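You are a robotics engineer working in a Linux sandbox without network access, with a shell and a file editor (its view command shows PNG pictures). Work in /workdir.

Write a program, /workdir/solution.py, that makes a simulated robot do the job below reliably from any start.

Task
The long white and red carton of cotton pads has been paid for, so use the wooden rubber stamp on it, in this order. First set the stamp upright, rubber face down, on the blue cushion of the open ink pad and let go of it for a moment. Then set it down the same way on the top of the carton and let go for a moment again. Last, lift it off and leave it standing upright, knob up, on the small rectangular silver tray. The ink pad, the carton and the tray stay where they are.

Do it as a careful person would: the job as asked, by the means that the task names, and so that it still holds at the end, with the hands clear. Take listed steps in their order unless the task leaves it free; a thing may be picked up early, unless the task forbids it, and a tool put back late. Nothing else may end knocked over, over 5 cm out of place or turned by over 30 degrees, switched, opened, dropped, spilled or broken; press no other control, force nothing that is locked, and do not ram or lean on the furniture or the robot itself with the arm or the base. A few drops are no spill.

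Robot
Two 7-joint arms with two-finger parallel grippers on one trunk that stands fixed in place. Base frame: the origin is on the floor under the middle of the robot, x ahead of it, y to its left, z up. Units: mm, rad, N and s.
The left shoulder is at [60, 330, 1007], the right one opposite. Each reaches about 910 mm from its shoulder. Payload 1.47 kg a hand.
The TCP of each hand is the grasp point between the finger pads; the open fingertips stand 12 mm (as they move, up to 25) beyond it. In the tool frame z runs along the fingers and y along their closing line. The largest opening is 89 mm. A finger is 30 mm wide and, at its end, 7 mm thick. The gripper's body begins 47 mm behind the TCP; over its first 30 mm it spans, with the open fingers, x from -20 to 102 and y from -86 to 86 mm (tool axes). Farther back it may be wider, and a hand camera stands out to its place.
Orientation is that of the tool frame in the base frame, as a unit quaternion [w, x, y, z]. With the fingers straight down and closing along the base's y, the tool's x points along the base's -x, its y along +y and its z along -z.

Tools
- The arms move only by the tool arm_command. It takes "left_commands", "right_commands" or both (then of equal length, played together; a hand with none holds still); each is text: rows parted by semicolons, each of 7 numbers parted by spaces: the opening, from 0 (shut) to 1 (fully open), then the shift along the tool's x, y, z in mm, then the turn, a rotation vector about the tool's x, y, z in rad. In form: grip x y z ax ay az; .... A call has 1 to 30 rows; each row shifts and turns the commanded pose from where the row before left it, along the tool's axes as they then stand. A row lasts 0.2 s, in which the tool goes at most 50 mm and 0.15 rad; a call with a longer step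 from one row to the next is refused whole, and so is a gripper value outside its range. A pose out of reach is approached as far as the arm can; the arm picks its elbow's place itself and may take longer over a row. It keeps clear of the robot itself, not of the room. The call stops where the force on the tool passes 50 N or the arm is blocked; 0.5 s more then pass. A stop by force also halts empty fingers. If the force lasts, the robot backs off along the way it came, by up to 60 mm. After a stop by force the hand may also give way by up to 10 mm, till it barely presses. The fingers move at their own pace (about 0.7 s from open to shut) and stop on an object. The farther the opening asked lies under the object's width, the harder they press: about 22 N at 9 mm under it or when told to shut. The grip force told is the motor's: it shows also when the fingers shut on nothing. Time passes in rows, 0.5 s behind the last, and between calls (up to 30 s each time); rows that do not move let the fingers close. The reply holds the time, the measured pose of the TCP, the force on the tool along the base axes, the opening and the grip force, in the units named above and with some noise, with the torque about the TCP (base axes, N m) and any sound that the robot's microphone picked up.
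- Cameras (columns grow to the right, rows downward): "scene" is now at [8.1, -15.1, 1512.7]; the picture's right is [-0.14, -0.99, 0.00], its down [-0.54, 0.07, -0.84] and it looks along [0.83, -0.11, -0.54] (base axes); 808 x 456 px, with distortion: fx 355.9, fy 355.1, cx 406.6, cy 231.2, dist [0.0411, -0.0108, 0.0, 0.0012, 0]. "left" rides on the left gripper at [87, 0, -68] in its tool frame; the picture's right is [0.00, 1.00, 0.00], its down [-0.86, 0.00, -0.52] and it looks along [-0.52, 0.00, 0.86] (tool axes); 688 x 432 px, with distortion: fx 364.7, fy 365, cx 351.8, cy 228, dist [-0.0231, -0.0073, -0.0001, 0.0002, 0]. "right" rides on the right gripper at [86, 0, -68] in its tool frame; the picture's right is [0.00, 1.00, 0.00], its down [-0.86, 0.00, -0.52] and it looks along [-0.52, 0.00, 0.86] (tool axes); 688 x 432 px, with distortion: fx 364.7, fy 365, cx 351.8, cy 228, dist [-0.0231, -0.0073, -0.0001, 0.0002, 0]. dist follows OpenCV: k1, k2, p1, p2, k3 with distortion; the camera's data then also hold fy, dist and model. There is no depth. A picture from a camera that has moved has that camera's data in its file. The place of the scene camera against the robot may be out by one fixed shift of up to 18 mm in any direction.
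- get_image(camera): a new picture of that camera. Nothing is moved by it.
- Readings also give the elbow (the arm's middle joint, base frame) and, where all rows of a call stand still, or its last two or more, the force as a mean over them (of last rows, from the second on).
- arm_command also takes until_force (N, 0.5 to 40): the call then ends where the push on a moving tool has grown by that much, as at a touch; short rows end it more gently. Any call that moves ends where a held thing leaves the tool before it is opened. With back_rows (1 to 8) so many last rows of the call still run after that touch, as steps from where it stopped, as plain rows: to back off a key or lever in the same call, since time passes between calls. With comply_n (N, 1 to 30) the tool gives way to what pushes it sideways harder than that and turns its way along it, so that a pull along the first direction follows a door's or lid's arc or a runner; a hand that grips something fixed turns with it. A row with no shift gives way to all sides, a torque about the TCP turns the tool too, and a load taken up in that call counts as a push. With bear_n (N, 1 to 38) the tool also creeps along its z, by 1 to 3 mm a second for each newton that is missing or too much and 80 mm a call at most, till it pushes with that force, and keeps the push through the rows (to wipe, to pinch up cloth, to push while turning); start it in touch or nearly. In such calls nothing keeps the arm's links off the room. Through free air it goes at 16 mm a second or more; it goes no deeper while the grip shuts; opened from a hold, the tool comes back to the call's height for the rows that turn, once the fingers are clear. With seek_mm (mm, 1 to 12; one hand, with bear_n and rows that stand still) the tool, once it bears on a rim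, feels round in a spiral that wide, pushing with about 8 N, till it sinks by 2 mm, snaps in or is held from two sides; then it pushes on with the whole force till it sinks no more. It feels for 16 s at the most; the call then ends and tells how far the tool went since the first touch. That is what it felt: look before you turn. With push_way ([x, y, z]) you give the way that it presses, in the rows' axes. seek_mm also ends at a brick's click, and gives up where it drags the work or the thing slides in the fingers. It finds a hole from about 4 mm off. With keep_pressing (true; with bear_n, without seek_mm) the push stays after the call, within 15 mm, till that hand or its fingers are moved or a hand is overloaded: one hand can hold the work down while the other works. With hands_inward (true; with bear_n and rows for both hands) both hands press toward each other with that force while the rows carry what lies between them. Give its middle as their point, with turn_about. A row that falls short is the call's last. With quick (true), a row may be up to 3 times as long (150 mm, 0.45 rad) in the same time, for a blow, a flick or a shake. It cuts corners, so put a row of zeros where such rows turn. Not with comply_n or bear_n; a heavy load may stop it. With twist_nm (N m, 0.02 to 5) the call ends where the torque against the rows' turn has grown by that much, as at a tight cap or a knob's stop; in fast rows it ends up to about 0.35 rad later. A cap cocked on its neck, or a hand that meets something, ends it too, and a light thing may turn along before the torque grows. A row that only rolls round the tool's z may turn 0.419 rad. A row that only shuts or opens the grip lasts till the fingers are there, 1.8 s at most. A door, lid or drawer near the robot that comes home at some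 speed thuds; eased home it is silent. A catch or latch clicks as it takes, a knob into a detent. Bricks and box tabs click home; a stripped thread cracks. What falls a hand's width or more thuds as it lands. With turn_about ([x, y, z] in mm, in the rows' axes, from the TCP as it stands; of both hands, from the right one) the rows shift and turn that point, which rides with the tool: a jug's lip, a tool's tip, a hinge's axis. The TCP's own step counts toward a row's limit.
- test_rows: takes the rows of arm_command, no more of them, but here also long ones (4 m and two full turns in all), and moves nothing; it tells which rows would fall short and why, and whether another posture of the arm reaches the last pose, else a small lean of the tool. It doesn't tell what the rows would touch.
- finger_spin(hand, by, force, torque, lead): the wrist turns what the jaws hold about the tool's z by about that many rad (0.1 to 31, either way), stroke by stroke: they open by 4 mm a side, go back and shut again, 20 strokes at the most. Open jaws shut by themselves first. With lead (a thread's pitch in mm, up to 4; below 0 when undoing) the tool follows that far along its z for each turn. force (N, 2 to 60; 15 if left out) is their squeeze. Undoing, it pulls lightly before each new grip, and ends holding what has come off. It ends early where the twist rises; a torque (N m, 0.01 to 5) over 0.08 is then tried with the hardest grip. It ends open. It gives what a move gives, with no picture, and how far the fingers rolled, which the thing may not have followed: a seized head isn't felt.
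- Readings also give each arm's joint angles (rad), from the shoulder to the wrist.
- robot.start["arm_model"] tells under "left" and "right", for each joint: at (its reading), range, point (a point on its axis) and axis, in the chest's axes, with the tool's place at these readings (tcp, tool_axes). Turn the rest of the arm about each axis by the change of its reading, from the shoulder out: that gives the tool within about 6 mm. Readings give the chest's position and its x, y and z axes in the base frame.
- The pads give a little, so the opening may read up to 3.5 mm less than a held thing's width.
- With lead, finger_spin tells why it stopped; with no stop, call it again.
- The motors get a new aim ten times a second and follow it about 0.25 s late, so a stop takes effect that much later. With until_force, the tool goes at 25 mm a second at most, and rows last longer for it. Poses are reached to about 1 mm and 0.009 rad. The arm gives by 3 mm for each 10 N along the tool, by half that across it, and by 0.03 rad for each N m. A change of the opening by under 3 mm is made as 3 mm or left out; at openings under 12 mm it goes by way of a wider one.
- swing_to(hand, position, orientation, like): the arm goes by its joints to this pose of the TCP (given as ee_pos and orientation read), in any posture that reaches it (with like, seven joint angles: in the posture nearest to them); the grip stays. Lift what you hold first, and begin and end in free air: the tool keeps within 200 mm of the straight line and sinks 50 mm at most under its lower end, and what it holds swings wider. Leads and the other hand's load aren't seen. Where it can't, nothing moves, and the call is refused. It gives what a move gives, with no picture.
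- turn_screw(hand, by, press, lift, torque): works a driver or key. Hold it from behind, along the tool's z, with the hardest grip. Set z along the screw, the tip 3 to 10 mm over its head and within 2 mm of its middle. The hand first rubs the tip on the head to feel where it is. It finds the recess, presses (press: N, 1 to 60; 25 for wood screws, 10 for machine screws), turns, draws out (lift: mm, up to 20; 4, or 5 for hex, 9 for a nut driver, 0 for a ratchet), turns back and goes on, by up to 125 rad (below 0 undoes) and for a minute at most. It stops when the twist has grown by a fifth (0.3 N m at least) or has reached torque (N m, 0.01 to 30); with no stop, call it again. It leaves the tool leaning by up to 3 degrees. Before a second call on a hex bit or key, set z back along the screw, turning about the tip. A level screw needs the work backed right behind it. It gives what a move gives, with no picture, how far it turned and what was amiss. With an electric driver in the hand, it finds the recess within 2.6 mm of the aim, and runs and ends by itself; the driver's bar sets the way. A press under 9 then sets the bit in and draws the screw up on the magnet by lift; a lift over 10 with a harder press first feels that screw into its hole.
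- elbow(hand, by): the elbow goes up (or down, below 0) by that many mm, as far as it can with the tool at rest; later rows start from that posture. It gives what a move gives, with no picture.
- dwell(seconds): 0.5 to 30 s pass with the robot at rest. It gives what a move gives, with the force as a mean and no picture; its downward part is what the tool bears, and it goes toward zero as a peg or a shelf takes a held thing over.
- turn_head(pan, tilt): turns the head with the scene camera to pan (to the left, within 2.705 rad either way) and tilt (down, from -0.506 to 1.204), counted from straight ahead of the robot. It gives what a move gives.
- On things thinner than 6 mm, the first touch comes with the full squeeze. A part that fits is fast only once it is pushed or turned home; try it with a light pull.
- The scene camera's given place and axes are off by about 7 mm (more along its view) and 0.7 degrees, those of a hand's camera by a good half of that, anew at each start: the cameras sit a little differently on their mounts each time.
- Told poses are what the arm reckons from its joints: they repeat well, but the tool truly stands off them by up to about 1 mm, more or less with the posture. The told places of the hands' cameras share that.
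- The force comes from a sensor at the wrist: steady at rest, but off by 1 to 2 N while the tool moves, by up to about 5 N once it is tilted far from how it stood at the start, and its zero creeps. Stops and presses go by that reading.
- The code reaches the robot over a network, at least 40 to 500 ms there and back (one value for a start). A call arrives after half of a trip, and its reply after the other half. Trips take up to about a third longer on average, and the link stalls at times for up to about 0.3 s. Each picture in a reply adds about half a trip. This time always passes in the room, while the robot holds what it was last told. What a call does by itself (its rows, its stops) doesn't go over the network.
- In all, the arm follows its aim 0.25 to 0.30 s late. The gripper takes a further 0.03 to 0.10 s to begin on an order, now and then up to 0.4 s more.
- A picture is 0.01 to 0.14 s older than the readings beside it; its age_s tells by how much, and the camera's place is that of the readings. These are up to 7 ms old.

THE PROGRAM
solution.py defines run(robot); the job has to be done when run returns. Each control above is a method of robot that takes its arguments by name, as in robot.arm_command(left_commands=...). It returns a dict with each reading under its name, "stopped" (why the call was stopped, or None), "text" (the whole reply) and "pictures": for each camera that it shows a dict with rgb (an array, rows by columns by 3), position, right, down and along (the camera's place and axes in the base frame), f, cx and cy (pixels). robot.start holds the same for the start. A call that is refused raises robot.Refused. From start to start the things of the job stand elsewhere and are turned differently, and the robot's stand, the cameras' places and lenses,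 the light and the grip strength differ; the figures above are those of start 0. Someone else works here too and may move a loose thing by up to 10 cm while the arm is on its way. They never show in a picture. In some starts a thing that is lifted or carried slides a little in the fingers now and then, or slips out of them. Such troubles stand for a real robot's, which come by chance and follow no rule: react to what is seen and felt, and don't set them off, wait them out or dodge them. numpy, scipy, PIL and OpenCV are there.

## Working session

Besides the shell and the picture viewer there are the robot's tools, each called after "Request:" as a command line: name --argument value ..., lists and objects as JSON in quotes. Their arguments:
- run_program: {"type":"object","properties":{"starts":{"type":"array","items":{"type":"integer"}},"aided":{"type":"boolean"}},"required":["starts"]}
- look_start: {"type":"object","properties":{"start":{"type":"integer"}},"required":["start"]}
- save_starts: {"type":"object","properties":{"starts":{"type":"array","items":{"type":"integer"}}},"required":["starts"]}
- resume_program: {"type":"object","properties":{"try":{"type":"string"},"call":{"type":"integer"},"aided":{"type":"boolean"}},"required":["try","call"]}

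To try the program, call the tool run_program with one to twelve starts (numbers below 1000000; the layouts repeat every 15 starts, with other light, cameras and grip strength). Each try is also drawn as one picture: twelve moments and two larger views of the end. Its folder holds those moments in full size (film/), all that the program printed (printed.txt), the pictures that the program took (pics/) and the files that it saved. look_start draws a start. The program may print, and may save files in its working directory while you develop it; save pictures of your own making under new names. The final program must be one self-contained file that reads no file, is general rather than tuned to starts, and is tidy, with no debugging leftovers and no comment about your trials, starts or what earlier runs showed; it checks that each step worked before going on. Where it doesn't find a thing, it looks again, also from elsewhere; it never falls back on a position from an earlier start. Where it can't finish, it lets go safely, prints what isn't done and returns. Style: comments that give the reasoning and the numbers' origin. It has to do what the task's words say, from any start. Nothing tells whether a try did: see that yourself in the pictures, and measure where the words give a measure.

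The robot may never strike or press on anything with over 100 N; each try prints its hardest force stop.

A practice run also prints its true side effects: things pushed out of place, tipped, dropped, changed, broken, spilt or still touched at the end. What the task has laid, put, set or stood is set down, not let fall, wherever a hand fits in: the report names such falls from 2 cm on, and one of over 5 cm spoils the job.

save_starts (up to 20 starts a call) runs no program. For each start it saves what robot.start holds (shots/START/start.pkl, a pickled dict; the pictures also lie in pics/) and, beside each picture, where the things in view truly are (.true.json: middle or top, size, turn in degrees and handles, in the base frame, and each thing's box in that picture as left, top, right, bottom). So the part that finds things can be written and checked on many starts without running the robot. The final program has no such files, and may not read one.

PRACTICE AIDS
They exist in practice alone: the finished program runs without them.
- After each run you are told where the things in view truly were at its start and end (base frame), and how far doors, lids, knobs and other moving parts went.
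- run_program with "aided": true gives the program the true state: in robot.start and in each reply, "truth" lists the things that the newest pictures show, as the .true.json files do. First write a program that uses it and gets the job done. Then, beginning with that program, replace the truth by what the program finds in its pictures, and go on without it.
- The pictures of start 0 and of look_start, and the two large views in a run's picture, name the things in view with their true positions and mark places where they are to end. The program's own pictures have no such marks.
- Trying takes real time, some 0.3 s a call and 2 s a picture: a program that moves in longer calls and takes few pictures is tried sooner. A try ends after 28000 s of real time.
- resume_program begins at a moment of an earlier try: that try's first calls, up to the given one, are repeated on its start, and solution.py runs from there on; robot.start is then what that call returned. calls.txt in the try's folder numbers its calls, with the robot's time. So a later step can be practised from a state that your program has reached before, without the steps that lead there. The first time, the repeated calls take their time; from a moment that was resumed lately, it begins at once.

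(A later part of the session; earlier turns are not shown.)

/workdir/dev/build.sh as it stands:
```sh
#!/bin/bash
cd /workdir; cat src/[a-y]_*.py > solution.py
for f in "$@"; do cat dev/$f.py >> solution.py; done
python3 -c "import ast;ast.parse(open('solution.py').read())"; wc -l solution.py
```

```bash
cd /workdir; sed -n 80,96p runs/039_start479/log.txt | cut -c1-260; echo ...; sed -n 194,275p runs/039_start479/log.txt | cut -c1-260
```

```text
  TAKE right cost 12.1 tilt 22/68 roll 135/66 goal ([536.9, -131.8, 874.0], 'yaw', 176.9, 'lean', 0.0)
   137.7 r swing1  p=[631.2, -139.1, 1017.7] h149 t22 F=[0.4, 0.2, -0.1] w=62.5 g=0.0 q=[0.31, 0.26, 0.13, 1.66, -0.4, 1.04, -2.0] 
   pic 20 take [('rubber', [701.0, -180.0, 816.0], 62.0, 89), ('ink pa', [538.0, -132.0, 814.0], -172.0, None), ('cotton', [601.0, -404.0, 831.0], -131.0, 0), ('silver', [644.0, 141.0, 804.0], 130.0, None)]
     find_stamp (1, ([682.6, -171.5, 811.2], 'yaw', -117.7, 'lean', 90.0), 0.64) 1.4s
     accept ([682.7, -171.6, 811.0], 'yaw', -117.7, 'lean', 90.0) 0.64 0.64
   141.9 r arm_c5  p=[658.7, -158.9, 892.2] h153 t22 F=[0.3, -0.1, 0.1] w=62.5 g=0.1 q=[0.26, 0.42, 0.1, 1.79, -0.51, 0.72, -1.96] 
   pic 21 take [('rubber', [701.0, -180.0, 816.0], 62.0, 89), ('ink pa', [538.0, -132.0, 814.0], -172.0, None), ('cotton', [601.0, -404.0, 831.0], -131.0, 0), ('silver', [644.0, 141.0, 804.0], 130.0, None)]
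     accept ([681.3, -170.9, 813.7], 'yaw', -117.8, 'lean', 90.0) 0.68 0.63
   144.5 r arm_c3  p=[662.3, -161.6, 878.5] h152 t22 F=[0.4, 0.1, -0.3] w=48.5 g=0.0 q=[0.26, 0.45, 0.09, 1.79, -0.5, 0.7, -1.96] 
   147.7 r arm_c11 ['until_force'] p=[680.5, -169.7, 828.8] h152 t22 F=[0.6, 0.2, -0.1] w=48.5 g=0.1 q=[0.25, 0.58, 0.07, 1.74, -0.55, 0.62, -1.94] 
   149.2 r arm_c1  p=[679.9, -169.9, 828.3] h152 t22 F=[0.6, -0.3, 0.2] w=31.1 g=20.8 q=[0.26, 0.57, 0.06, 1.75, -0.56, 0.61, -1.93] 
   151.3 r arm_c6  p=[680.4, -170.1, 890.5] h152 t22 F=[0.7, 0.0, -0.4] w=31.1 g=21.2 q=[0.23, 0.48, 0.11, 1.72, -0.5, 0.73, -2.0] 
     can_follow 16 True
   154.3 r arm_c27  p=[659.9, -162.4, 905.9] h132 t5 F=[-0.1, 0.1, -0.1] w=0.0 g=16.6 q=[0.12, 0.62, 0.17, 1.35, -0.02, 1.23, -2.04] ['stopped in row 9 (right hand): the held thing left the tool; the commanded pose is now the measured one']
The stamp has slipped out of the right hand.
   155.8 r arm_c1  p=[660.0, -162.3, 905.8] h132 t5 F=[0.1, 0.2, -0.2] w=62.5 g=0.0 q=[0.12, 0.62, 0.18, 1.35, -0.02, 1.22, -2.04] 
   157.6 r arm_c4  p=[665.5, -168.1, 1017.8] h132 t5 F=[0.1, 0.2, 0.0] w=62.5 g=0.1 q=[0.13, 0.64, 0.18, 1.0, -0.03, 1.55, -2.03] 
...
  TAKE right cost 21.7 tilt 0/0 roll -33/-69 goal ([679.8, -120.0, 813.9], 'yaw', 120.0, 'lean', 107.8)
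   313.1 r swing1  p=[720.5, -331.5, 1017.7] h-33 t0 F=[0.1, 0.3, 0.2] w=62.5 g=0.1 q=[0.01, 0.78, -0.02, 0.76, 0.02, 1.6, 0.56] 
   pic 41 take [('rubber', [710.0, -318.0, 822.0], -43.0, 109), ('ink pa', [539.0, -130.0, 814.0], -172.0, None), ('cotton', [601.0, -405.0, 831.0], -131.0, 0), ('silver', [644.0, 141.0, 804.0], 130.0, None)]
     find_stamp (1, ([722.8, -330.8, 809.8], 'yaw', 135.4, 'lean', 107.8), 0.4) 1.6s
     accept ([724.3, -332.2, 818.0], 'yaw', 135.3, 'lean', 107.8) 0.4 0.4
   318.1 r arm_c4  p=[724.7, -332.6, 900.7] h-35 t0 F=[0.1, 0.1, 0.0] w=62.5 g=0.0 q=[0.01, 0.76, -0.03, 1.14, 0.02, 1.25, 0.59] 
   pic 42 take [('rubber', [710.0, -318.0, 822.0], -43.0, 109), ('ink pa', [539.0, -130.0, 814.0], -172.0, None), ('cotton', [601.0, -405.0, 831.0], -131.0, 0), ('silver', [644.0, 141.0, 804.0], 130.0, None)]
     accept ([723.7, -331.7, 815.5], 'yaw', 135.7, 'lean', 107.8) 0.49 0.53
   321.8 r arm_c4  p=[723.5, -331.8, 880.0] h-34 t0 F=[0.1, 0.2, 0.0] w=48.5 g=0.0 q=[0.02, 0.76, -0.03, 1.2, 0.02, 1.18, 0.59] 
   324.9 r arm_c11 ['until_force'] p=[723.4, -332.1, 825.8] h-34 t0 F=[0.0, 0.1, 0.0] w=48.1 g=0.0 q=[0.02, 0.82, -0.03, 1.25, 0.02, 1.07, 0.58] 
   326.4 r arm_c1  p=[723.5, -332.2, 826.0] h-34 t0 F=[0.0, 0.2, 0.1] w=30.7 g=21.1 q=[0.02, 0.82, -0.03, 1.25, 0.02, 1.07, 0.58] 
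   328.1 r arm_c11  p=[723.9, -331.8, 877.5] h-34 t0 F=[0.1, 0.2, 0.1] w=0.0 g=17.2 q=[0.02, 0.77, -0.03, 1.19, 0.02, 1.18, 0.58] ['stopped in row 5 (right hand): the held thing left the tool; the commanded pose is now the measured one']
The stamp has slipped out of the right hand.
   329.8 r arm_c1  p=[723.7, -331.9, 877.9] h-34 t0 F=[-0.1, 0.0, -0.3] w=62.5 g=0.0 q=[0.02, 0.77, -0.03, 1.19, 0.02, 1.18, 0.58] 
   332.1 r arm_c6  p=[719.5, -332.3, 1016.9] h-34 t0 F=[-0.2, 0.3, 0.3] w=62.5 g=0.0 q=[0.01, 0.78, -0.03, 0.77, 0.02, 1.59, 0.59] 
   334.6 r swing1  p=[653.2, -401.9, 1037.9] h0 t31 F=[1.0, 0.5, -0.2] w=62.5 g=0.1 q=[-0.18, 0.04, 0.04, 2.0, 0.13, 0.56, -0.22] 
   pic 43 look_down_on [('rubber', [718.0, -324.0, 822.0], -49.0, 108), ('ink pa', [539.0, -130.0, 814.0], -172.0, None), ('cotton', [601.0, -405.0, 831.0], -131.0, 0), ('silver', [644.0, 141.0, 804.0], 130.0, None)]
   336.8 r swing1  p=[654.0, -262.0, 1038.0] h-0 t31 F=[1.0, 0.3, -0.2] w=62.5 g=0.1 q=[-0.01, 0.05, 0.14, 2.0, -0.14, 0.57, 0.23] 
   pic 44 look_down_on [('rubber', [718.0, -324.0, 822.0], -49.0, 108), ('ink pa', [539.0, -130.0, 814.0], -172.0, None), ('cotton', [601.0, -405.0, 831.0], -131.0, 0), ('silver', [644.0, 141.0, 804.0], 130.0, None)]
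     find_stamp (2, ([730.8, -340.0, 812.9], 'yaw', 130.7, 'lean', 107.8), 0.46) 4.7s
   344.8 r swing1  p=[450.7, -419.7, 1150.3] h-0 t15 F=[0.7, 0.4, -0.4] w=62.5 g=0.2 q=[-0.22, -0.44, -0.03, 2.02, 0.06, 1.31, -0.26] 
   347.9 l swing1  p=[573.5, 74.3, 1037.7] h0 t31 F=[-0.4, -0.9, 1.5] w=88.8 g=0.1 q=[0.35, 0.0, 0.19, 2.01, -0.43, 0.7, 0.8] 
   pic 45 look_down_on [('rubber', [718.0, -324.0, 822.0], -49.0, 108), ('ink pa', [539.0, -130.0, 814.0], -172.0, None), ('cotton', [601.0, -405.0, 831.0], -131.0, 0), ('silver', [644.0, 141.0, 804.0], 130.0, None)]
   350.9 l swing1  p=[572.6, 212.2, 1038.2] h0 t31 F=[-0.3, -0.8, 1.6] w=88.8 g=0.1 q=[0.23, -0.18, 0.03, 2.24, -0.23, 0.58, 0.42] 
   pic 46 look_down_on [('rubber', [718.0, -324.0, 822.0], -49.0, 108), ('ink pa', [539.0, -130.0, 814.0], -172.0, None), ('cotton', [601.0, -405.0, 831.0], -131.0, 0), ('silver', [644.0, 141.0, 804.0], 130.0, None)]
     refit tray True 1.07 [0.1, -0.2, 0.0] [642.7, 142.8, 802.0]
   356.6 l swing1  p=[449.9, 419.9, 1149.5] h-0 t15 F=[0.1, 0.0, 1.0] w=88.8 g=0.0 q=[-0.22, -0.44, -0.03, 2.02, 0.06, 1.31, -0.26] 
  TAKE right cost 22.8 tilt 0/0 roll -38/-88 goal ([559.8, 60.0, 813.9], 'yaw', 120.0, 'lean', 107.8)
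   359.2 r swing1  p=[719.3, -339.0, 1017.7] h-39 t0 F=[-0.1, 0.4, -0.1] w=62.5 g=0.0 q=[-0.0, 0.77, -0.03, 0.78, 0.02, 1.59, 0.66] 
   pic 47 take [('rubber', [718.0, -324.0, 822.0], -49.0, 108), ('ink pa', [539.0, -130.0, 814.0], -172.0, None), ('cotton', [601.0, -405.0, 831.0], -131.0, 0), ('silver', [644.0, 141.0, 804.0], 130.0, None)]
     find_stamp (1, ([729.6, -338.5, 810.4], 'yaw', 130.0, 'lean', 107.8), 0.44) 1.6s
     accept ([729.7, -338.7, 810.8], 'yaw', 129.8, 'lean', 107.8) 0.44 0.44
   364.4 r arm_c5  p=[728.9, -339.3, 893.0] h-40 t0 F=[0.0, 0.4, -0.2] w=62.5 g=0.2 q=[0.01, 0.79, -0.03, 1.11, 0.02, 1.25, 0.68] 
   pic 48 take [('rubber', [718.0, -324.0, 822.0], -49.0, 108), ('ink pa', [539.0, -130.0, 814.0], -172.0, None), ('cotton', [601.0, -405.0, 831.0], -131.0, 0), ('silver', [644.0, 141.0, 804.0], 130.0, None)]
     accept ([730.2, -339.1, 815.5], 'yaw', 130.1, 'lean', 107.8) 0.54 0.57
   367.8 r arm_c3  p=[730.0, -339.9, 880.8] h-40 t0 F=[-0.2, 0.2, -0.1] w=48.5 g=0.0 q=[0.0, 0.8, -0.03, 1.12, 0.02, 1.22, 0.67] 
   371.0 r arm_c11 ['until_force'] p=[731.3, -338.4, 826.7] h-40 t0 F=[0.4, -0.2, 0.1] w=48.5 g=0.0 q=[0.01, 0.85, -0.03, 1.19, 0.03, 1.1, 0.67] 
   372.5 r arm_c1  p=[731.3, -338.4, 826.7] h-40 t0 F=[0.0, 0.2, 0.3] w=30.7 g=21.0 q=[0.01, 0.85, -0.03, 1.19, 0.03, 1.1, 0.67] 
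   375.6 r arm_c11  p=[730.2, -338.7, 948.7] h-40 t0 F=[0.1, 0.5, -0.6] w=30.7 g=20.7 q=[0.01, 0.78, -0.04, 0.96, 0.03, 1.4, 0.67] 
     can_follow 16 True
   381.3 r arm_c22  p=[561.3, 58.7, 886.3] h-50 t0 F=[0.0, -0.1, -0.5] w=30.3 g=20.4 q=[0.61, 0.63, 0.07, 1.39, -0.04, 1.12, 1.56] 
   383.4 r arm_c6 ['until_force'] p=[559.2, 61.1, 859.3] h-50 t0 F=[-0.1, 0.2, -0.4] w=30.3 g=21.2 q=[0.61, 0.66, 0.07, 1.42, -0.05, 1.06, 1.56] 
   389.0 r arm_c28 ['until_force'] p=[560.8, 59.0, 826.6] h-51 t0 F=[0.2, 0.6, 0.6] w=30.3 g=20.7 q=[0.62, 0.71, 0.06, 1.44, -0.05, 1.0, 1.57] ["stopped in row 23 (right hand): the force on the tool changed by as much as was asked; the commanded pose now lies 
   391.4 r arm_c8 ['bear_n'] p=[561.3, 59.3, 826.5] h-50 t0 F=[-1.5, -0.9, 4.7] w=30.3 g=21.0 q=[0.62, 0.71, 0.06, 1.44, -0.05, 1.0, 1.57] 
   393.5 r arm_c1  p=[561.3, 59.3, 826.6] h-51 t0 F=[0.1, 0.3, 0.1] w=62.2 g=0.1 q=[0.62, 0.71, 0.06, 1.44, -0.05, 1.0, 1.57] 
   395.8 r dwell1  p=[561.3, 59.4, 826.6] h-51 t0 F=[0.1, 0.4, 0.1] w=62.2 g=0.0 q=[0.62, 0.71, 0.06, 1.44, -0.05, 1.0, 1.57] 
   398.3 r arm_c8  p=[560.9, 60.5, 1014.2] h-50 t0 F=[0.1, 0.2, -0.8] w=62.2 g=0.1 q=[0.63, 0.62, 0.06, 1.05, -0.04, 1.48, 1.56] 
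   401.5 r swing1  p=[449.6, -420.8, 1149.7] h0 t15 F=[0.5, 0.3, 0.1] w=62.2 g=0.0 q=[-0.23, -0.44, -0.03, 2.02, 0.05, 1.31, -0.26] 
   404.9 l swing1  p=[519.5, -9.6, 1037.7] h-0 t31 F=[0.0, -0.4, 1.6] w=88.8 g=0.1 q=[0.49, 0.03, 0.25, 1.96, -0.51, 0.8, 1.04] 
   pic 49 look_down_on [('rubber', [552.0, 78.0, 822.0], -63.0, 109), ('ink pa', [539.0, -130.0, 814.0], -172.0, None), ('cotton', [601.0, -405.0, 831.0], -131.0, 0), ('silver', [644.0, 141.0, 804.0], 130.0, None)]
   407.1 l swing1  p=[519.7, 130.5, 1037.8] h-0 t31 F=[0.0, -1.0, 1.4] w=88.8 g=0.1 q=[0.38, -0.25, 0.1, 2.28, -0.36, 0.65, 0.71] 
   pic 50 look_down_on [('rubber', [552.0, 78.0, 822.0], -63.0, 109), ('ink pa', [539.0, -130.0, 814.0], -172.0, None), ('cotton', [601.0, -405.0, 831.0], -131.0, 0), ('silver', [644.0, 141.0, 804.0], 130.0, None)]
     find_stamp (2, ([562.4, 61.3, 814.4], 'yaw', 117.5, 'lean', 107.8), 0.54) 4.2s
   414.1 l swing1  p=[572.8, 73.3, 1038.0] h-0 t31 F=[-0.4, -0.3, 1.7] w=88.8 g=0.1 q=[0.38, 0.0, 0.15, 2.01, -0.43, 0.69, 0.8] 
   pic 51 look_down_on [('rubber', [552.0, 78.0, 822.0], -63.0, 109), ('ink pa', [539.0, -130.0, 814.0], -172.0, None), ('cotton', [601.0, -405.0, 831.0], -131.0, 0), ('silver', [644.0, 141.0, 804.0], 130.0, None)]
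   417.0 l swing1  p=[572.7, 211.9, 1037.6] h0 t31 F=[-0.1, -0.8, 1.7] w=88.8 g=0.0 q=[0.19, -0.18, 0.07, 2.24, -0.23, 0.57, 0.42] 
   pic 52 look_down_on [('rubber', [552.0, 78.0, 822.0], -63.0, 109), ('ink pa', [539.0, -130.0, 814.0], -172.0, None), ('cotton', [601.0, -405.0, 831.0], -131.0, 0), ('silver', [644.0, 141.0, 804.0], 130.0, None)]
     refit tray True 1.07 [0.0, -0.1, 0.0] [642.7, 142.7, 802.0]
  TAKE left cost 10.8 tilt 28/80 roll -34/-32 goal ([642.7, 142.7, 864.0], 'yaw', -49.3, 'lean', 0.0)
   420.9 l swing1  p=[526.1, 40.1, 1018.6] h-68 t9 F=[0.9, 0.9, 0.5] w=88.8 g=0.1 q=[0.55, 0.31, 0.08, 1.49, -0.16, 1.42, -0.52] 
   pic 53 take [('rubber', [552.0, 78.0, 822.0], -63.0, 109), ('ink pa', [539.0, -130.0, 814.0], -172.0, None), ('cotton', [601.0, -405.0, 831.0], -131.0, 0), ('silver', [644.0, 141.0, 804.0], 130.0, None)]
     find_stamp (1, ([562.6, 62.1, 812.4], 'yaw', 116.7, 'lean', 107.8), 0.55) 1.4s
     accept ([562.6, 61.9, 813.0], 'yaw', 116.7, 'lean', 107.8) 0.55 0.55
   425.8 l arm_c5  p=[575.4, 32.7, 889.7] h-63 t28 F=[1.8, 1.7, -0.1] w=62.2 g=0.1 q=[0.61, 1.01, 0.02, 0.73, -0.24, 1.84, -0.49] 
   pic 54 take [('rubber', [552.0, 78.0, 822.0], -63.0, 109), ('ink pa', [539.0, -130.0, 814.0], -172.0, None), ('cotton', [601.0, -405.0, 831.0], -131.0, 0), ('silver', [644.0, 141.0, 804.0], 130.0, None)]
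     accept ([562.0, 60.2, 817.8], 'yaw', 116.2, 'lean', 107.8) 0.64 0.66
   429.0 l arm_c2  p=[573.6, 34.3, 881.4] h-64 t28 F=[2.1, 1.6, -0.1] w=48.1 g=0.1 q=[0.61, 0.98, 0.02, 0.8, -0.25, 1.79, -0.48] 
   432.1 l arm_c11 ['until_force'] p=[564.2, 58.4, 832.9] h-64 t27 F=[1.6, 1.6, 0.1] w=48.1 g=0.1 q=[0.57, 0.86, 0.03, 1.14, -0.25, 1.56, -0.46] 
   433.7 l arm_c1  p=[564.2, 58.4, 833.1] h-64 t27 F=[1.6, 1.6, 0.4] w=31.1 g=20.7 q=[0.57, 0.86, 0.03, 1.14, -0.25, 1.56, -0.46] 
   435.6 l arm_c5  p=[564.0, 57.8, 890.8] h-64 t27 F=[1.7, 1.7, -0.8] w=31.1 g=20.8 q=[0.58, 0.82, 0.03, 1.05, -0.25, 1.69, -0.48] 
   437.5 l arm_c6  p=[545.1, 67.5, 1004.4] h-64 t28 F=[1.7, 1.8, 0.6] w=0.0 g=17.2 q=[0.6, 0.72, 0.03, 0.9, -0.26, 1.94, -0.54] ['stopped in row 5 (left hand): the held thing left the tool; the commanded pose is now the measured one']
The stamp has slipped out of the left hand.
   439.3 l arm_c1  p=[545.1, 67.6, 1004.2] h-64 t28 F=[1.8, 1.9, -0.5] w=62.5 g=0.1 q=[0.6, 0.72, 0.03, 0.9, -0.26, 1.95, -0.54] ['heard: thud, thud']
   441.0 l arm_c4  p=[506.4, 63.5, 1083.9] h-64 t28 F=[1.7, 1.9, 0.0] w=62.5 g=0.0 q=[0.64, 0.67, 0.03, 0.75, -0.27, 2.15, -0.54] 
   443.9 l swing1  p=[519.9, -2.4, 1038.5] h0 t31 F=[0.3, -0.4, 1.9] w=62.5 g=0.1 q=[0.63, 0.02, 0.1, 1.97, -0.51, 0.8, 1.02] 
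   pic 55 look_down_on [('rubber', [677.0, -11.0, 16.0], -23.0, 89), ('ink pa', [539.0, -130.0, 814.0], -172.0, None), ('cotton', [601.0, -405.0, 831.0], -131.0, 0), ('silver', [644.0, 141.0, 804.0], 130.0, None)]
   446.8 l swing1  p=[519.9, 137.4, 1038.1] h-0 t31 F=[0.1, -0.2, 1.8] w=62.5 g=0.1 q=[0.33, -0.26, 0.12, 2.29, -0.33, 0.65, 0.67] 
   pic 56 look_down_on [('rubber', [677.0, -11.0, 16.0], -23.0, 89), ('ink pa', [539.0, -130.0, 814.0], -172.0, None), ('cotton', [601.0, -405.0, 831.0], -131.0, 0), ('silver', [644.0, 141.0, 804.0], 130.0, None)]
     find_stamp (2, ([566.9, -77.4, 796.2], 'yaw', 98.2, 'lean', 111.9), 0.28) 4.1s
     find_stamp (1, ([565.8, -74.5, 811.1], 'yaw', -139.2, 'lean', 111.3), 0.2) 1.7s
     find_stamp (1, ([566.3, -80.2, 793.1], 'yaw', 98.4, 'lean', 111.7), 0.32) 2.0s
   457.8 l swing1  p=[580.4, 569.3, 1150.0] h0 t31 F=[-0.3, -0.4, 1.9] w=62.2 g=0.0 q=[-0.3, -0.04, -0.22, 1.75, 0.3, 0.97, -0.63] 
```

```bash
cd /workdir; sed -n 158,184p runs/039_start477/log.txt | cut -c1-330; sed -n 89,92p runs/039_start477/log.txt | cut -c1-420
```

```text
  TAKE right cost 12.1 tilt 28/80 roll 110/-16 goal ([552.5, -73.3, 875.8], 'yaw', 8.6, 'lean', 0.0)
   322.4 r swing1  p=[536.9, -148.1, 1019.4] h123 t27 F=[-0.2, 0.5, -0.5] w=62.1 g=0.0 q=[0.28, 0.08, 0.28, 1.86, -0.52, 1.24, -1.4] 
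   pic 32 take [('rubber', [592.0, -224.0, 822.0], 134.0, 109), ('ink pa', [553.0, -73.0, 814.0], -173.0, None), ('cotton', [664.0, -509.0, 831.0], -98.0, 0), ('silver', [633.0, 306.0, 804.0], 102.0, None)]
     find_stamp (1, ([579.6, -214.6, 811.3], 'yaw', -46.4, 'lean', 107.8), 0.61) 1.4s
     accept ([579.6, -214.5, 811.4], 'yaw', -46.5, 'lean', 107.8) 0.61 0.61
   326.6 r arm_c5  p=[559.3, -184.8, 888.8] h124 t28 F=[-0.1, 0.2, -0.5] w=62.1 g=0.0 q=[0.33, 0.23, 0.13, 2.04, -0.67, 0.92, -1.27] 
   pic 33 take [('rubber', [592.0, -224.0, 822.0], 134.0, 109), ('ink pa', [553.0, -73.0, 814.0], -173.0, None), ('cotton', [664.0, -509.0, 831.0], -98.0, 0), ('silver', [633.0, 306.0, 804.0], 102.0, None)]
     accept ([577.9, -211.1, 816.9], 'yaw', -46.6, 'lean', 107.8) 0.64 0.62
   329.4 r arm_c2  p=[562.1, -187.7, 880.8] h124 t28 F=[-0.3, 0.1, -0.9] w=48.0 g=0.0 q=[0.32, 0.24, 0.13, 2.05, -0.68, 0.89, -1.26] 
   332.9 r arm_c12 ['until_force'] p=[576.4, -209.7, 831.8] h124 t28 F=[-0.2, 0.2, -0.8] w=48.0 g=0.0 q=[0.3, 0.35, 0.08, 2.06, -0.76, 0.78, -1.21] 
   334.3 r arm_c1  p=[576.3, -209.7, 832.2] h124 t28 F=[-0.2, 0.0, -0.4] w=30.9 g=27.9 q=[0.3, 0.35, 0.08, 2.06, -0.76, 0.78, -1.21] 
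   336.8 r arm_c7  p=[576.2, -209.8, 908.9] h124 t28 F=[0.0, -0.2, -0.9] w=30.9 g=27.8 q=[0.28, 0.21, 0.12, 2.02, -0.65, 0.92, -1.35] 
     can_follow 21 True
   344.4 r arm_c30  p=[615.1, -97.6, 925.2] h29 t42 F=[0.4, 0.5, 0.1] w=30.9 g=27.6 q=[0.02, 0.22, 0.46, 2.18, 0.96, 0.07, -0.96] 
   348.4 r arm_c7  p=[538.8, -75.6, 909.8] h11 t79 F=[0.2, 0.4, -0.4] w=30.9 g=27.9 q=[0.51, 0.62, 0.22, 2.48, 0.48, -1.39, 0.04] 
   349.6 r arm_c1 ['until_force'] p=[537.3, -76.1, 906.8] h12 t80 F=[0.4, 0.1, 0.4] w=30.9 g=28.0 q=[0.51, 0.64, 0.21, 2.48, 0.47, -1.42, 0.04] 
   355.6 r arm_c28 ['until_force'] p=[538.2, -76.6, 872.1] h12 t80 F=[-0.3, 0.3, 0.7] w=30.9 g=27.1 q=[0.52, 0.77, 0.18, 2.42, 0.44, -1.5, 0.07] ["stopped in row 25 (right hand): the force on the tool changed by as much as was asked; the commanded pose now lies on the row's line, as far along as the tool got"]
   358.2 r arm_c8 ['bear_n'] p=[538.2, -76.5, 872.1] h12 t80 F=[0.5, 0.0, 5.2] w=30.9 g=27.9 q=[0.52, 0.77, 0.19, 2.42, 0.44, -1.49, 0.06] 
   360.2 r arm_c1  p=[538.2, -76.5, 872.2] h12 t80 F=[0.1, 0.4, 0.4] w=62.1 g=0.2 q=[0.52, 0.77, 0.19, 2.42, 0.44, -1.49, 0.06] 
   362.6 r dwell1  p=[538.2, -76.5, 872.2] h12 t80 F=[0.1, 0.3, 0.5] w=62.1 g=0.1 q=[0.52, 0.77, 0.19, 2.42, 0.44, -1.49, 0.06] 
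   364.3 r arm_c4  p=[471.0, -93.1, 887.4] h11 t80 F=[0.6, 0.4, 0.2] w=62.1 g=0.1 q=[0.55, 0.68, 0.25, 2.64, 0.53, -1.62, 0.11] 
   pic 34 look_back [('rubber', [553.0, -77.0, 853.0], -172.0, 0), ('ink pa', [554.0, -73.0, 814.0], -173.0, None), ('cotton', [664.0, -509.0, 831.0], -98.0, 0), ('silver', [633.0, 306.0, 804.0], 102.0, None)]
   367.9 r arm_c8  p=[393.9, -110.0, 1020.0] h12 t80 F=[0.0, 0.4, 0.2] w=62.1 g=0.1 q=[0.64, -0.06, 0.5, 2.96, 0.95, -1.23, -0.01] 
   pic 35 look_back [('rubber', [553.0, -77.0, 853.0], -172.0, 0), ('ink pa', [554.0, -73.0, 814.0], -173.0, None), ('cotton', [664.0, -509.0, 831.0], -98.0, 0), ('silver', [633.0, 306.0, 804.0], 102.0, None)]
     find_stamp (2, ([554.3, -76.1, 875.1], 'yaw', 7.5, 'lean', 0.0), 0.65) 2.1s
     refit pad True 0.99 [0.5, 1.4, 0.0] [553.1, -71.9, 813.8]
The stamp stands on the ink pad.
   159.7 r arm_c12 ['until_force'] p=[576.2, -205.0, 831.8] h120 t28 F=[-0.5, 0.2, -0.9] w=48.3 g=0.0 q=[0.34, 0.36, 0.05, 2.03, -0.72, 0.81, -1.19] 
   161.7 r arm_c1  p=[576.6, -204.8, 832.0] h120 t28 F=[-0.3, 0.0, -0.7] w=30.9 g=28.0 q=[0.35, 0.36, 0.05, 2.04, -0.73, 0.81, -1.18] 
   164.1 r arm_c7  p=[576.7, -205.5, 908.1] h120 t28 F=[-0.2, 0.0, -1.4] w=30.9 g=27.5 q=[0.33, 0.23, 0.08, 1.99, -0.63, 0.96, -1.31] 
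     can_follow 20 True
```

```bash
cd /workdir; for d in runs/*/; do f=$d/log.txt; [ -f $f ] || continue; n=$(grep -c "held thing left" $f); t=$(grep -c "TAKE" $f); p=$(grep -c "PRACTICE DROP" $f); [ $n -gt 0 ] && echo "$d slips=$n takes=$t forced=$p"; done; ls runs | wc -l; for r in 015 017 024; do grep -l "slipped" runs/${r}_*/printed.txt; done
```

```text
runs/007_start20/ slips=1 takes=0 forced=0
runs/007_start21/ slips=1 takes=0 forced=0
runs/007_start9/ slips=2 takes=0 forced=0
runs/010_start4/ slips=2 takes=10 forced=0
runs/010_start5/ slips=2 takes=6 forced=0
runs/012_start24/ slips=4 takes=20 forced=1
runs/012_start25/ slips=1 takes=6 forced=1
runs/012_start7/ slips=1 takes=6 forced=1
runs/013_start25/ slips=2 takes=9 forced=1
runs/013_start33/ slips=2 takes=7 forced=1
runs/018_start207/ slips=1 takes=4 forced=0
runs/018_start208/ slips=2 takes=5 forced=0
runs/018_start210/ slips=2 takes=10 forced=0
runs/023_start214/ slips=2 takes=7 forced=0
runs/023_start215/ slips=1 takes=6 forced=0
runs/023_start217/ slips=2 takes=7 forced=0
runs/023_start218/ slips=4 takes=7 forced=0
runs/023_start219/ slips=1 takes=5 forced=0
runs/023_start222/ slips=2 takes=5 forced=0
runs/025_start306/ slips=3 takes=8 forced=0
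runs/025_start400/ slips=1 takes=5 forced=0
runs/025_start403/ slips=2 takes=8 forced=0
runs/025_start405/ slips=1 takes=4 forced=0
runs/025_start409/ slips=3 takes=6 forced=0
runs/033_start455/ slips=7 takes=15 forced=0
runs/033_start463/ slips=1 takes=25 forced=0
runs/035_start465/ slips=4 takes=8 forced=1
runs/035_start467/ slips=3 takes=12 forced=2
runs/035_start470/ slips=3 takes=10 forced=1
runs/035_start471/ slips=1 takes=7 forced=2
runs/035_start472/ slips=7 takes=19 forced=2
runs/035_start474/ slips=1 takes=8 forced=2
runs/039_start479/ slips=3 takes=9 forced=2
172
runs/015_start100/printed.txt
runs/017_start112/printed.txt
runs/024_start300/printed.txt
runs/024_start306/printed.txt
runs/024_start307/printed.txt
```

```bash
cd /workdir; grep -h "held thing left" runs/*/log.txt | sed -e 's/F=.*stopped in/ stopped in/' | cut -c1-110
```

```text
  33.2 go right stop=stopped in row 15 (right hand): the held thing left the tool; the commanded pose is now t
  28.5 go right stop=stopped in row 5 (right hand): the held thing left the tool; the commanded pose is now th
  40.0 go right stop=stopped in row 4 (right hand): the held thing left the tool; the commanded pose is now th
  70.9 go right stop=stopped in row 4 (right hand): the held thing left the tool; the commanded pose is now th
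    71.7 r arm_c27  p=[720.7, -341.5, 949.9] h16 t30  stopped in row 21 (right hand): the held thing left the 
   456.4 r arm_c26  p=[656.0, -218.9, 878.1] h132 t14  stopped in row 24 (right hand): the held thing left the
    80.2 r arm_c28  p=[672.2, -412.0, 952.0] h-24 t15  stopped in row 19 (right hand): the held thing left the
   142.5 r arm_c30  p=[670.2, -415.2, 925.1] h-31 t0  stopped in row 7 (right hand): the held thing left the t
   228.3 r arm_c17  p=[640.4, 172.1, 867.3] h41 t18  stopped in row 14 (right hand): the held thing left the t
   390.0 l arm_c20  p=[659.2, 178.5, 942.8] h-24 t30  stopped in row 8 (left hand): the held thing left the to
   450.4 l arm_c16  p=[611.1, 233.6, 943.0] h30 t27  stopped in row 15 (left hand): the held thing left the to
   508.5 l arm_c16  p=[591.7, 218.7, 866.7] h-0 t27  stopped in row 1 (left hand): the held thing left the too
   219.9 r arm_c30  p=[711.6, -105.7, 892.7] h-68 t24  stopped in row 30 (right hand): the held thing left the
   165.7 r arm_c8  p=[633.2, 6.7, 923.3] h99 t16  stopped in row 8 (right hand): the held thing left the tool;
   179.7 l arm_c7  p=[574.8, -33.7, 891.5] h-171 t28  stopped in row 6 (left hand): the held thing left the to
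   384.7 l arm_c7  p=[566.8, -29.9, 909.2] h-172 t34  stopped in row 7 (left hand): the held thing left the to
   104.7 r arm_c8  p=[753.3, -314.8, 923.7] h44 t5  stopped in row 8 (right hand): the held thing left the too
   211.1 l arm_c24  p=[663.3, -82.4, 897.7] h-78 t22  stopped in row 9 (left hand): the held thing left the to
   142.5 r arm_c30  p=[663.1, -157.0, 909.8] h16 t30  stopped in row 16 (right hand): the held thing left the 
   141.4 r arm_c30  p=[708.2, -234.7, 936.8] h-5 t22  stopped in row 6 (right hand): the held thing left the t
   179.7 r arm_c6  p=[717.9, -97.5, 894.7] h152 t16  stopped in row 6 (right hand): the held thing left the to
   105.9 r arm_c22  p=[720.1, -297.5, 914.3] h-2 t15  stopped in row 13 (right hand): the held thing left the 
   337.3 r arm_c6  p=[716.8, -285.6, 891.5] h-110 t5  stopped in row 6 (right hand): the held thing left the t
    63.8 r arm_c17  p=[720.4, 23.6, 904.3] h35 t29  stopped in row 14 (right hand): the held thing left the to
   144.8 l arm_c30  p=[676.0, 19.5, 906.3] h109 t15  stopped in row 1 (left hand): the held thing left the too
   110.7 r arm_c28  p=[713.7, -389.3, 938.9] h-8 t15  stopped in row 18 (right hand): the held thing left the 
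    62.6 l arm_c15  p=[691.2, 235.2, 907.2] h-28 t15  stopped in row 14 (left hand): the held thing left the t
   165.1 l arm_c30  p=[708.7, 108.7, 892.9] h-18 t30  stopped in row 15 (left hand): the held thing left the t
    66.8 r arm_c11  p=[663.3, -188.4, 907.5] h17 t15  stopped in row 7 (right hand): the held thing left the t
   171.1 r arm_c30  p=[664.0, -343.6, 924.5] h3 t30  stopped in row 12 (right hand): the held thing left the t
   209.7 r arm_c30  p=[666.7, -292.4, 902.7] h46 t6  stopped in row 9 (right hand): the held thing left the to
   239.2 r arm_c23  p=[663.8, -190.5, 907.8] h-17 t30  stopped in row 6 (right hand): the held thing left the 
   178.2 l arm_c20  p=[658.2, 293.1, 929.1] h9 t30  stopped in row 14 (left hand): the held thing left the too
   139.4 r arm_c30  p=[658.3, 172.6, 907.0] h38 t30  stopped in row 28 (right hand): the held thing left the t
   170.3 l arm_c10  p=[638.8, 296.8, 896.6] h5 t15  stopped in row 10 (left hand): the held thing left the too
   149.3 r arm_c30  p=[711.2, -270.6, 897.0] h20 t30  stopped in row 19 (right hand): the held thing left the 
   193.7 r arm_c13  p=[708.6, -296.2, 900.2] h91 t18  stopped in row 8 (right hand): the held thing left the t
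   306.2 r arm_c30  p=[713.1, -153.2, 900.5] h-10 t30  stopped in row 7 (right hand): the held thing left the 
   118.2 r arm_c26  p=[709.9, -414.3, 946.0] h-3 t30  stopped in row 19 (right hand): the held thing left the 
   109.8 r arm_c25  p=[693.5, -256.6, 954.2] h20 t15  stopped in row 19 (right hand): the held thing left the 
   254.1 r arm_c30  p=[712.0, -171.3, 899.0] h9 t22  stopped in row 14 (right hand): the held thing left the t
   103.7 r arm_c22  p=[720.1, -194.6, 904.6] h11 t15  stopped in row 8 (right hand): the held thing left the t
   120.6 r arm_c27  p=[720.7, -372.1, 950.8] h14 t30  stopped in row 22 (right hand): the held thing left the 
   157.8 r arm_c25  p=[630.8, -215.4, 899.2] h139 t28  stopped in row 1 (right hand): the held thing left the 
   240.5 r arm_c30  p=[722.6, 24.0, 909.5] h22 t29  stopped in row 28 (right hand): the held thing left the to
    65.6 r arm_c18  p=[712.6, -187.1, 908.8] h16 t14  stopped in row 10 (right hand): the held thing left the 
   148.2 r arm_c28  p=[712.4, -347.9, 899.9] h1 t15  stopped in row 16 (right hand): the held thing left the t
   181.4 r arm_c30  p=[689.5, -321.6, 895.0] h-134 t17  stopped in row 4 (right hand): the held thing left the
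   261.2 r arm_c28  p=[711.6, -427.1, 955.7] h-20 t15  stopped in row 20 (right hand): the held thing left the
   298.2 r arm_c30  p=[712.9, -276.2, 897.0] h-78 t10  stopped in row 27 (right hand): the held thing left the
   469.9 r arm_c30  p=[711.2, -141.8, 910.7] h24 t22  stopped in row 25 (right hand): the held thing left the 
   508.0 r arm_c30  p=[711.7, -204.1, 902.4] h-99 t6  stopped in row 6 (right hand): the held thing left the t
   197.9 r arm_c30  p=[714.7, -189.7, 904.8] h6 t22  stopped in row 13 (right hand): the held thing left the t
    63.7 r arm_c16  p=[724.1, -142.7, 909.2] h9 t15  stopped in row 9 (right hand): the held thing left the to
   163.9 r arm_c7  p=[777.7, -452.9, 891.6] h-83 t30  stopped in row 6 (right hand): the held thing left the t
   264.8 r arm_c6  p=[707.5, -218.6, 895.0] h-60 t16  stopped in row 6 (right hand): the held thing left the t
   298.8 r arm_c6  p=[712.5, -230.0, 1052.7] h-42 t5  stopped in row 6 (right hand): the held thing left the t
   232.8 r arm_c8  p=[600.6, -279.2, 917.2] h-37 t16  stopped in row 8 (right hand): the held thing left the t
   312.5 r arm_c18  p=[665.4, -3.9, 953.7] h31 t22  stopped in row 14 (right hand): the held thing left the to
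   514.9 r arm_c11  p=[655.0, -34.1, 967.7] h81 t18  stopped in row 11 (right hand): the held thing left the t
    64.6 r arm_c18  p=[712.6, -239.7, 901.5] h-3 t15  stopped in row 7 (right hand): the held thing left the t
   197.7 r arm_c20  p=[711.4, -367.3, 913.0] h-4 t15  stopped in row 17 (right hand): the held thing left the 
   227.6 r arm_c6  p=[681.1, -383.1, 986.7] h-95 t5  stopped in row 4 (right hand): the held thing left the to
   139.2 r arm_c14  p=[746.6, -368.2, 914.1] h-14 t18  stopped in row 5 (right hand): the held thing left the 
   330.3 l arm_c23  p=[713.0, -20.8, 907.1] h-16 t30  stopped in row 15 (left hand): the held thing left the t
   373.9 l arm_c6  p=[642.1, 0.7, 990.6] h-100 t5  stopped in row 4 (left hand): the held thing left the tool;
   415.1 l arm_c27  p=[696.2, 38.9, 893.2] h69 t3  stopped in row 5 (left hand): the held thing left the tool;
   454.2 r arm_c6  p=[655.2, -63.4, 1009.3] h-72 t5  stopped in row 5 (right hand): the held thing left the to
   557.1 l arm_c30  p=[711.1, 130.4, 894.3] h39 t4  stopped in row 11 (left hand): the held thing left the too
   588.4 l arm_c10  p=[714.0, 220.3, 906.5] h-12 t15  stopped in row 7 (left hand): the held thing left the to
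   765.6 r arm_c8  p=[762.0, -181.8, 896.7] h-11 t18  stopped in row 6 (right hand): the held thing left the t
   357.0 l arm_c28  p=[660.6, 158.6, 893.0] h-18 t30  stopped in row 19 (left hand): the held thing left the t
   154.3 r arm_c27  p=[659.9, -162.4, 905.9] h132 t5  stopped in row 9 (right hand): the held thing left the t
   328.1 r arm_c11  p=[723.9, -331.8, 877.5] h-34 t0  stopped in row 5 (right hand): the held thing left the t
   437.5 l arm_c6  p=[545.1, 67.5, 1004.4] h-64 t28  stopped in row 5 (left hand): the held thing left the too
```

```bash
cd /workdir; dev/build.sh; awk 'length>120' solution.py; grep -n -i "truth\|trial\|debug\|open(\|import\|earlier\|practice" solution.py; python3 -m pyflakes solution.py 2>&1 | head; cp solution.py dev/final_candidate1.py; md5sum solution.py
```

```text
1442 solution.py
10:from collections import namedtuple
11:from itertools import cycle
13:import cv2
14:import numpy as np
15:from scipy.spatial.transform import Rotation
231:        trials = middle + RANDOM.normal(size=(count, 6)) @ np.linalg.cholesky(cover).T
232:        trials[0] = middle
233:        best = trials[np.argsort(-rate(*poses(trials * spread)))[:count // 10]]
329:    trials = grid(*[np.arange(-12, 12.1, 1.5)] * 3)
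330:    best = trials[rate(trials, np.tile(np.eye(3), (len(trials), 1, 1))).argmax()]
python3.13: No module named pyflakes
8eb6e1820145aa48e790bdf6c438896c  solution.py
```

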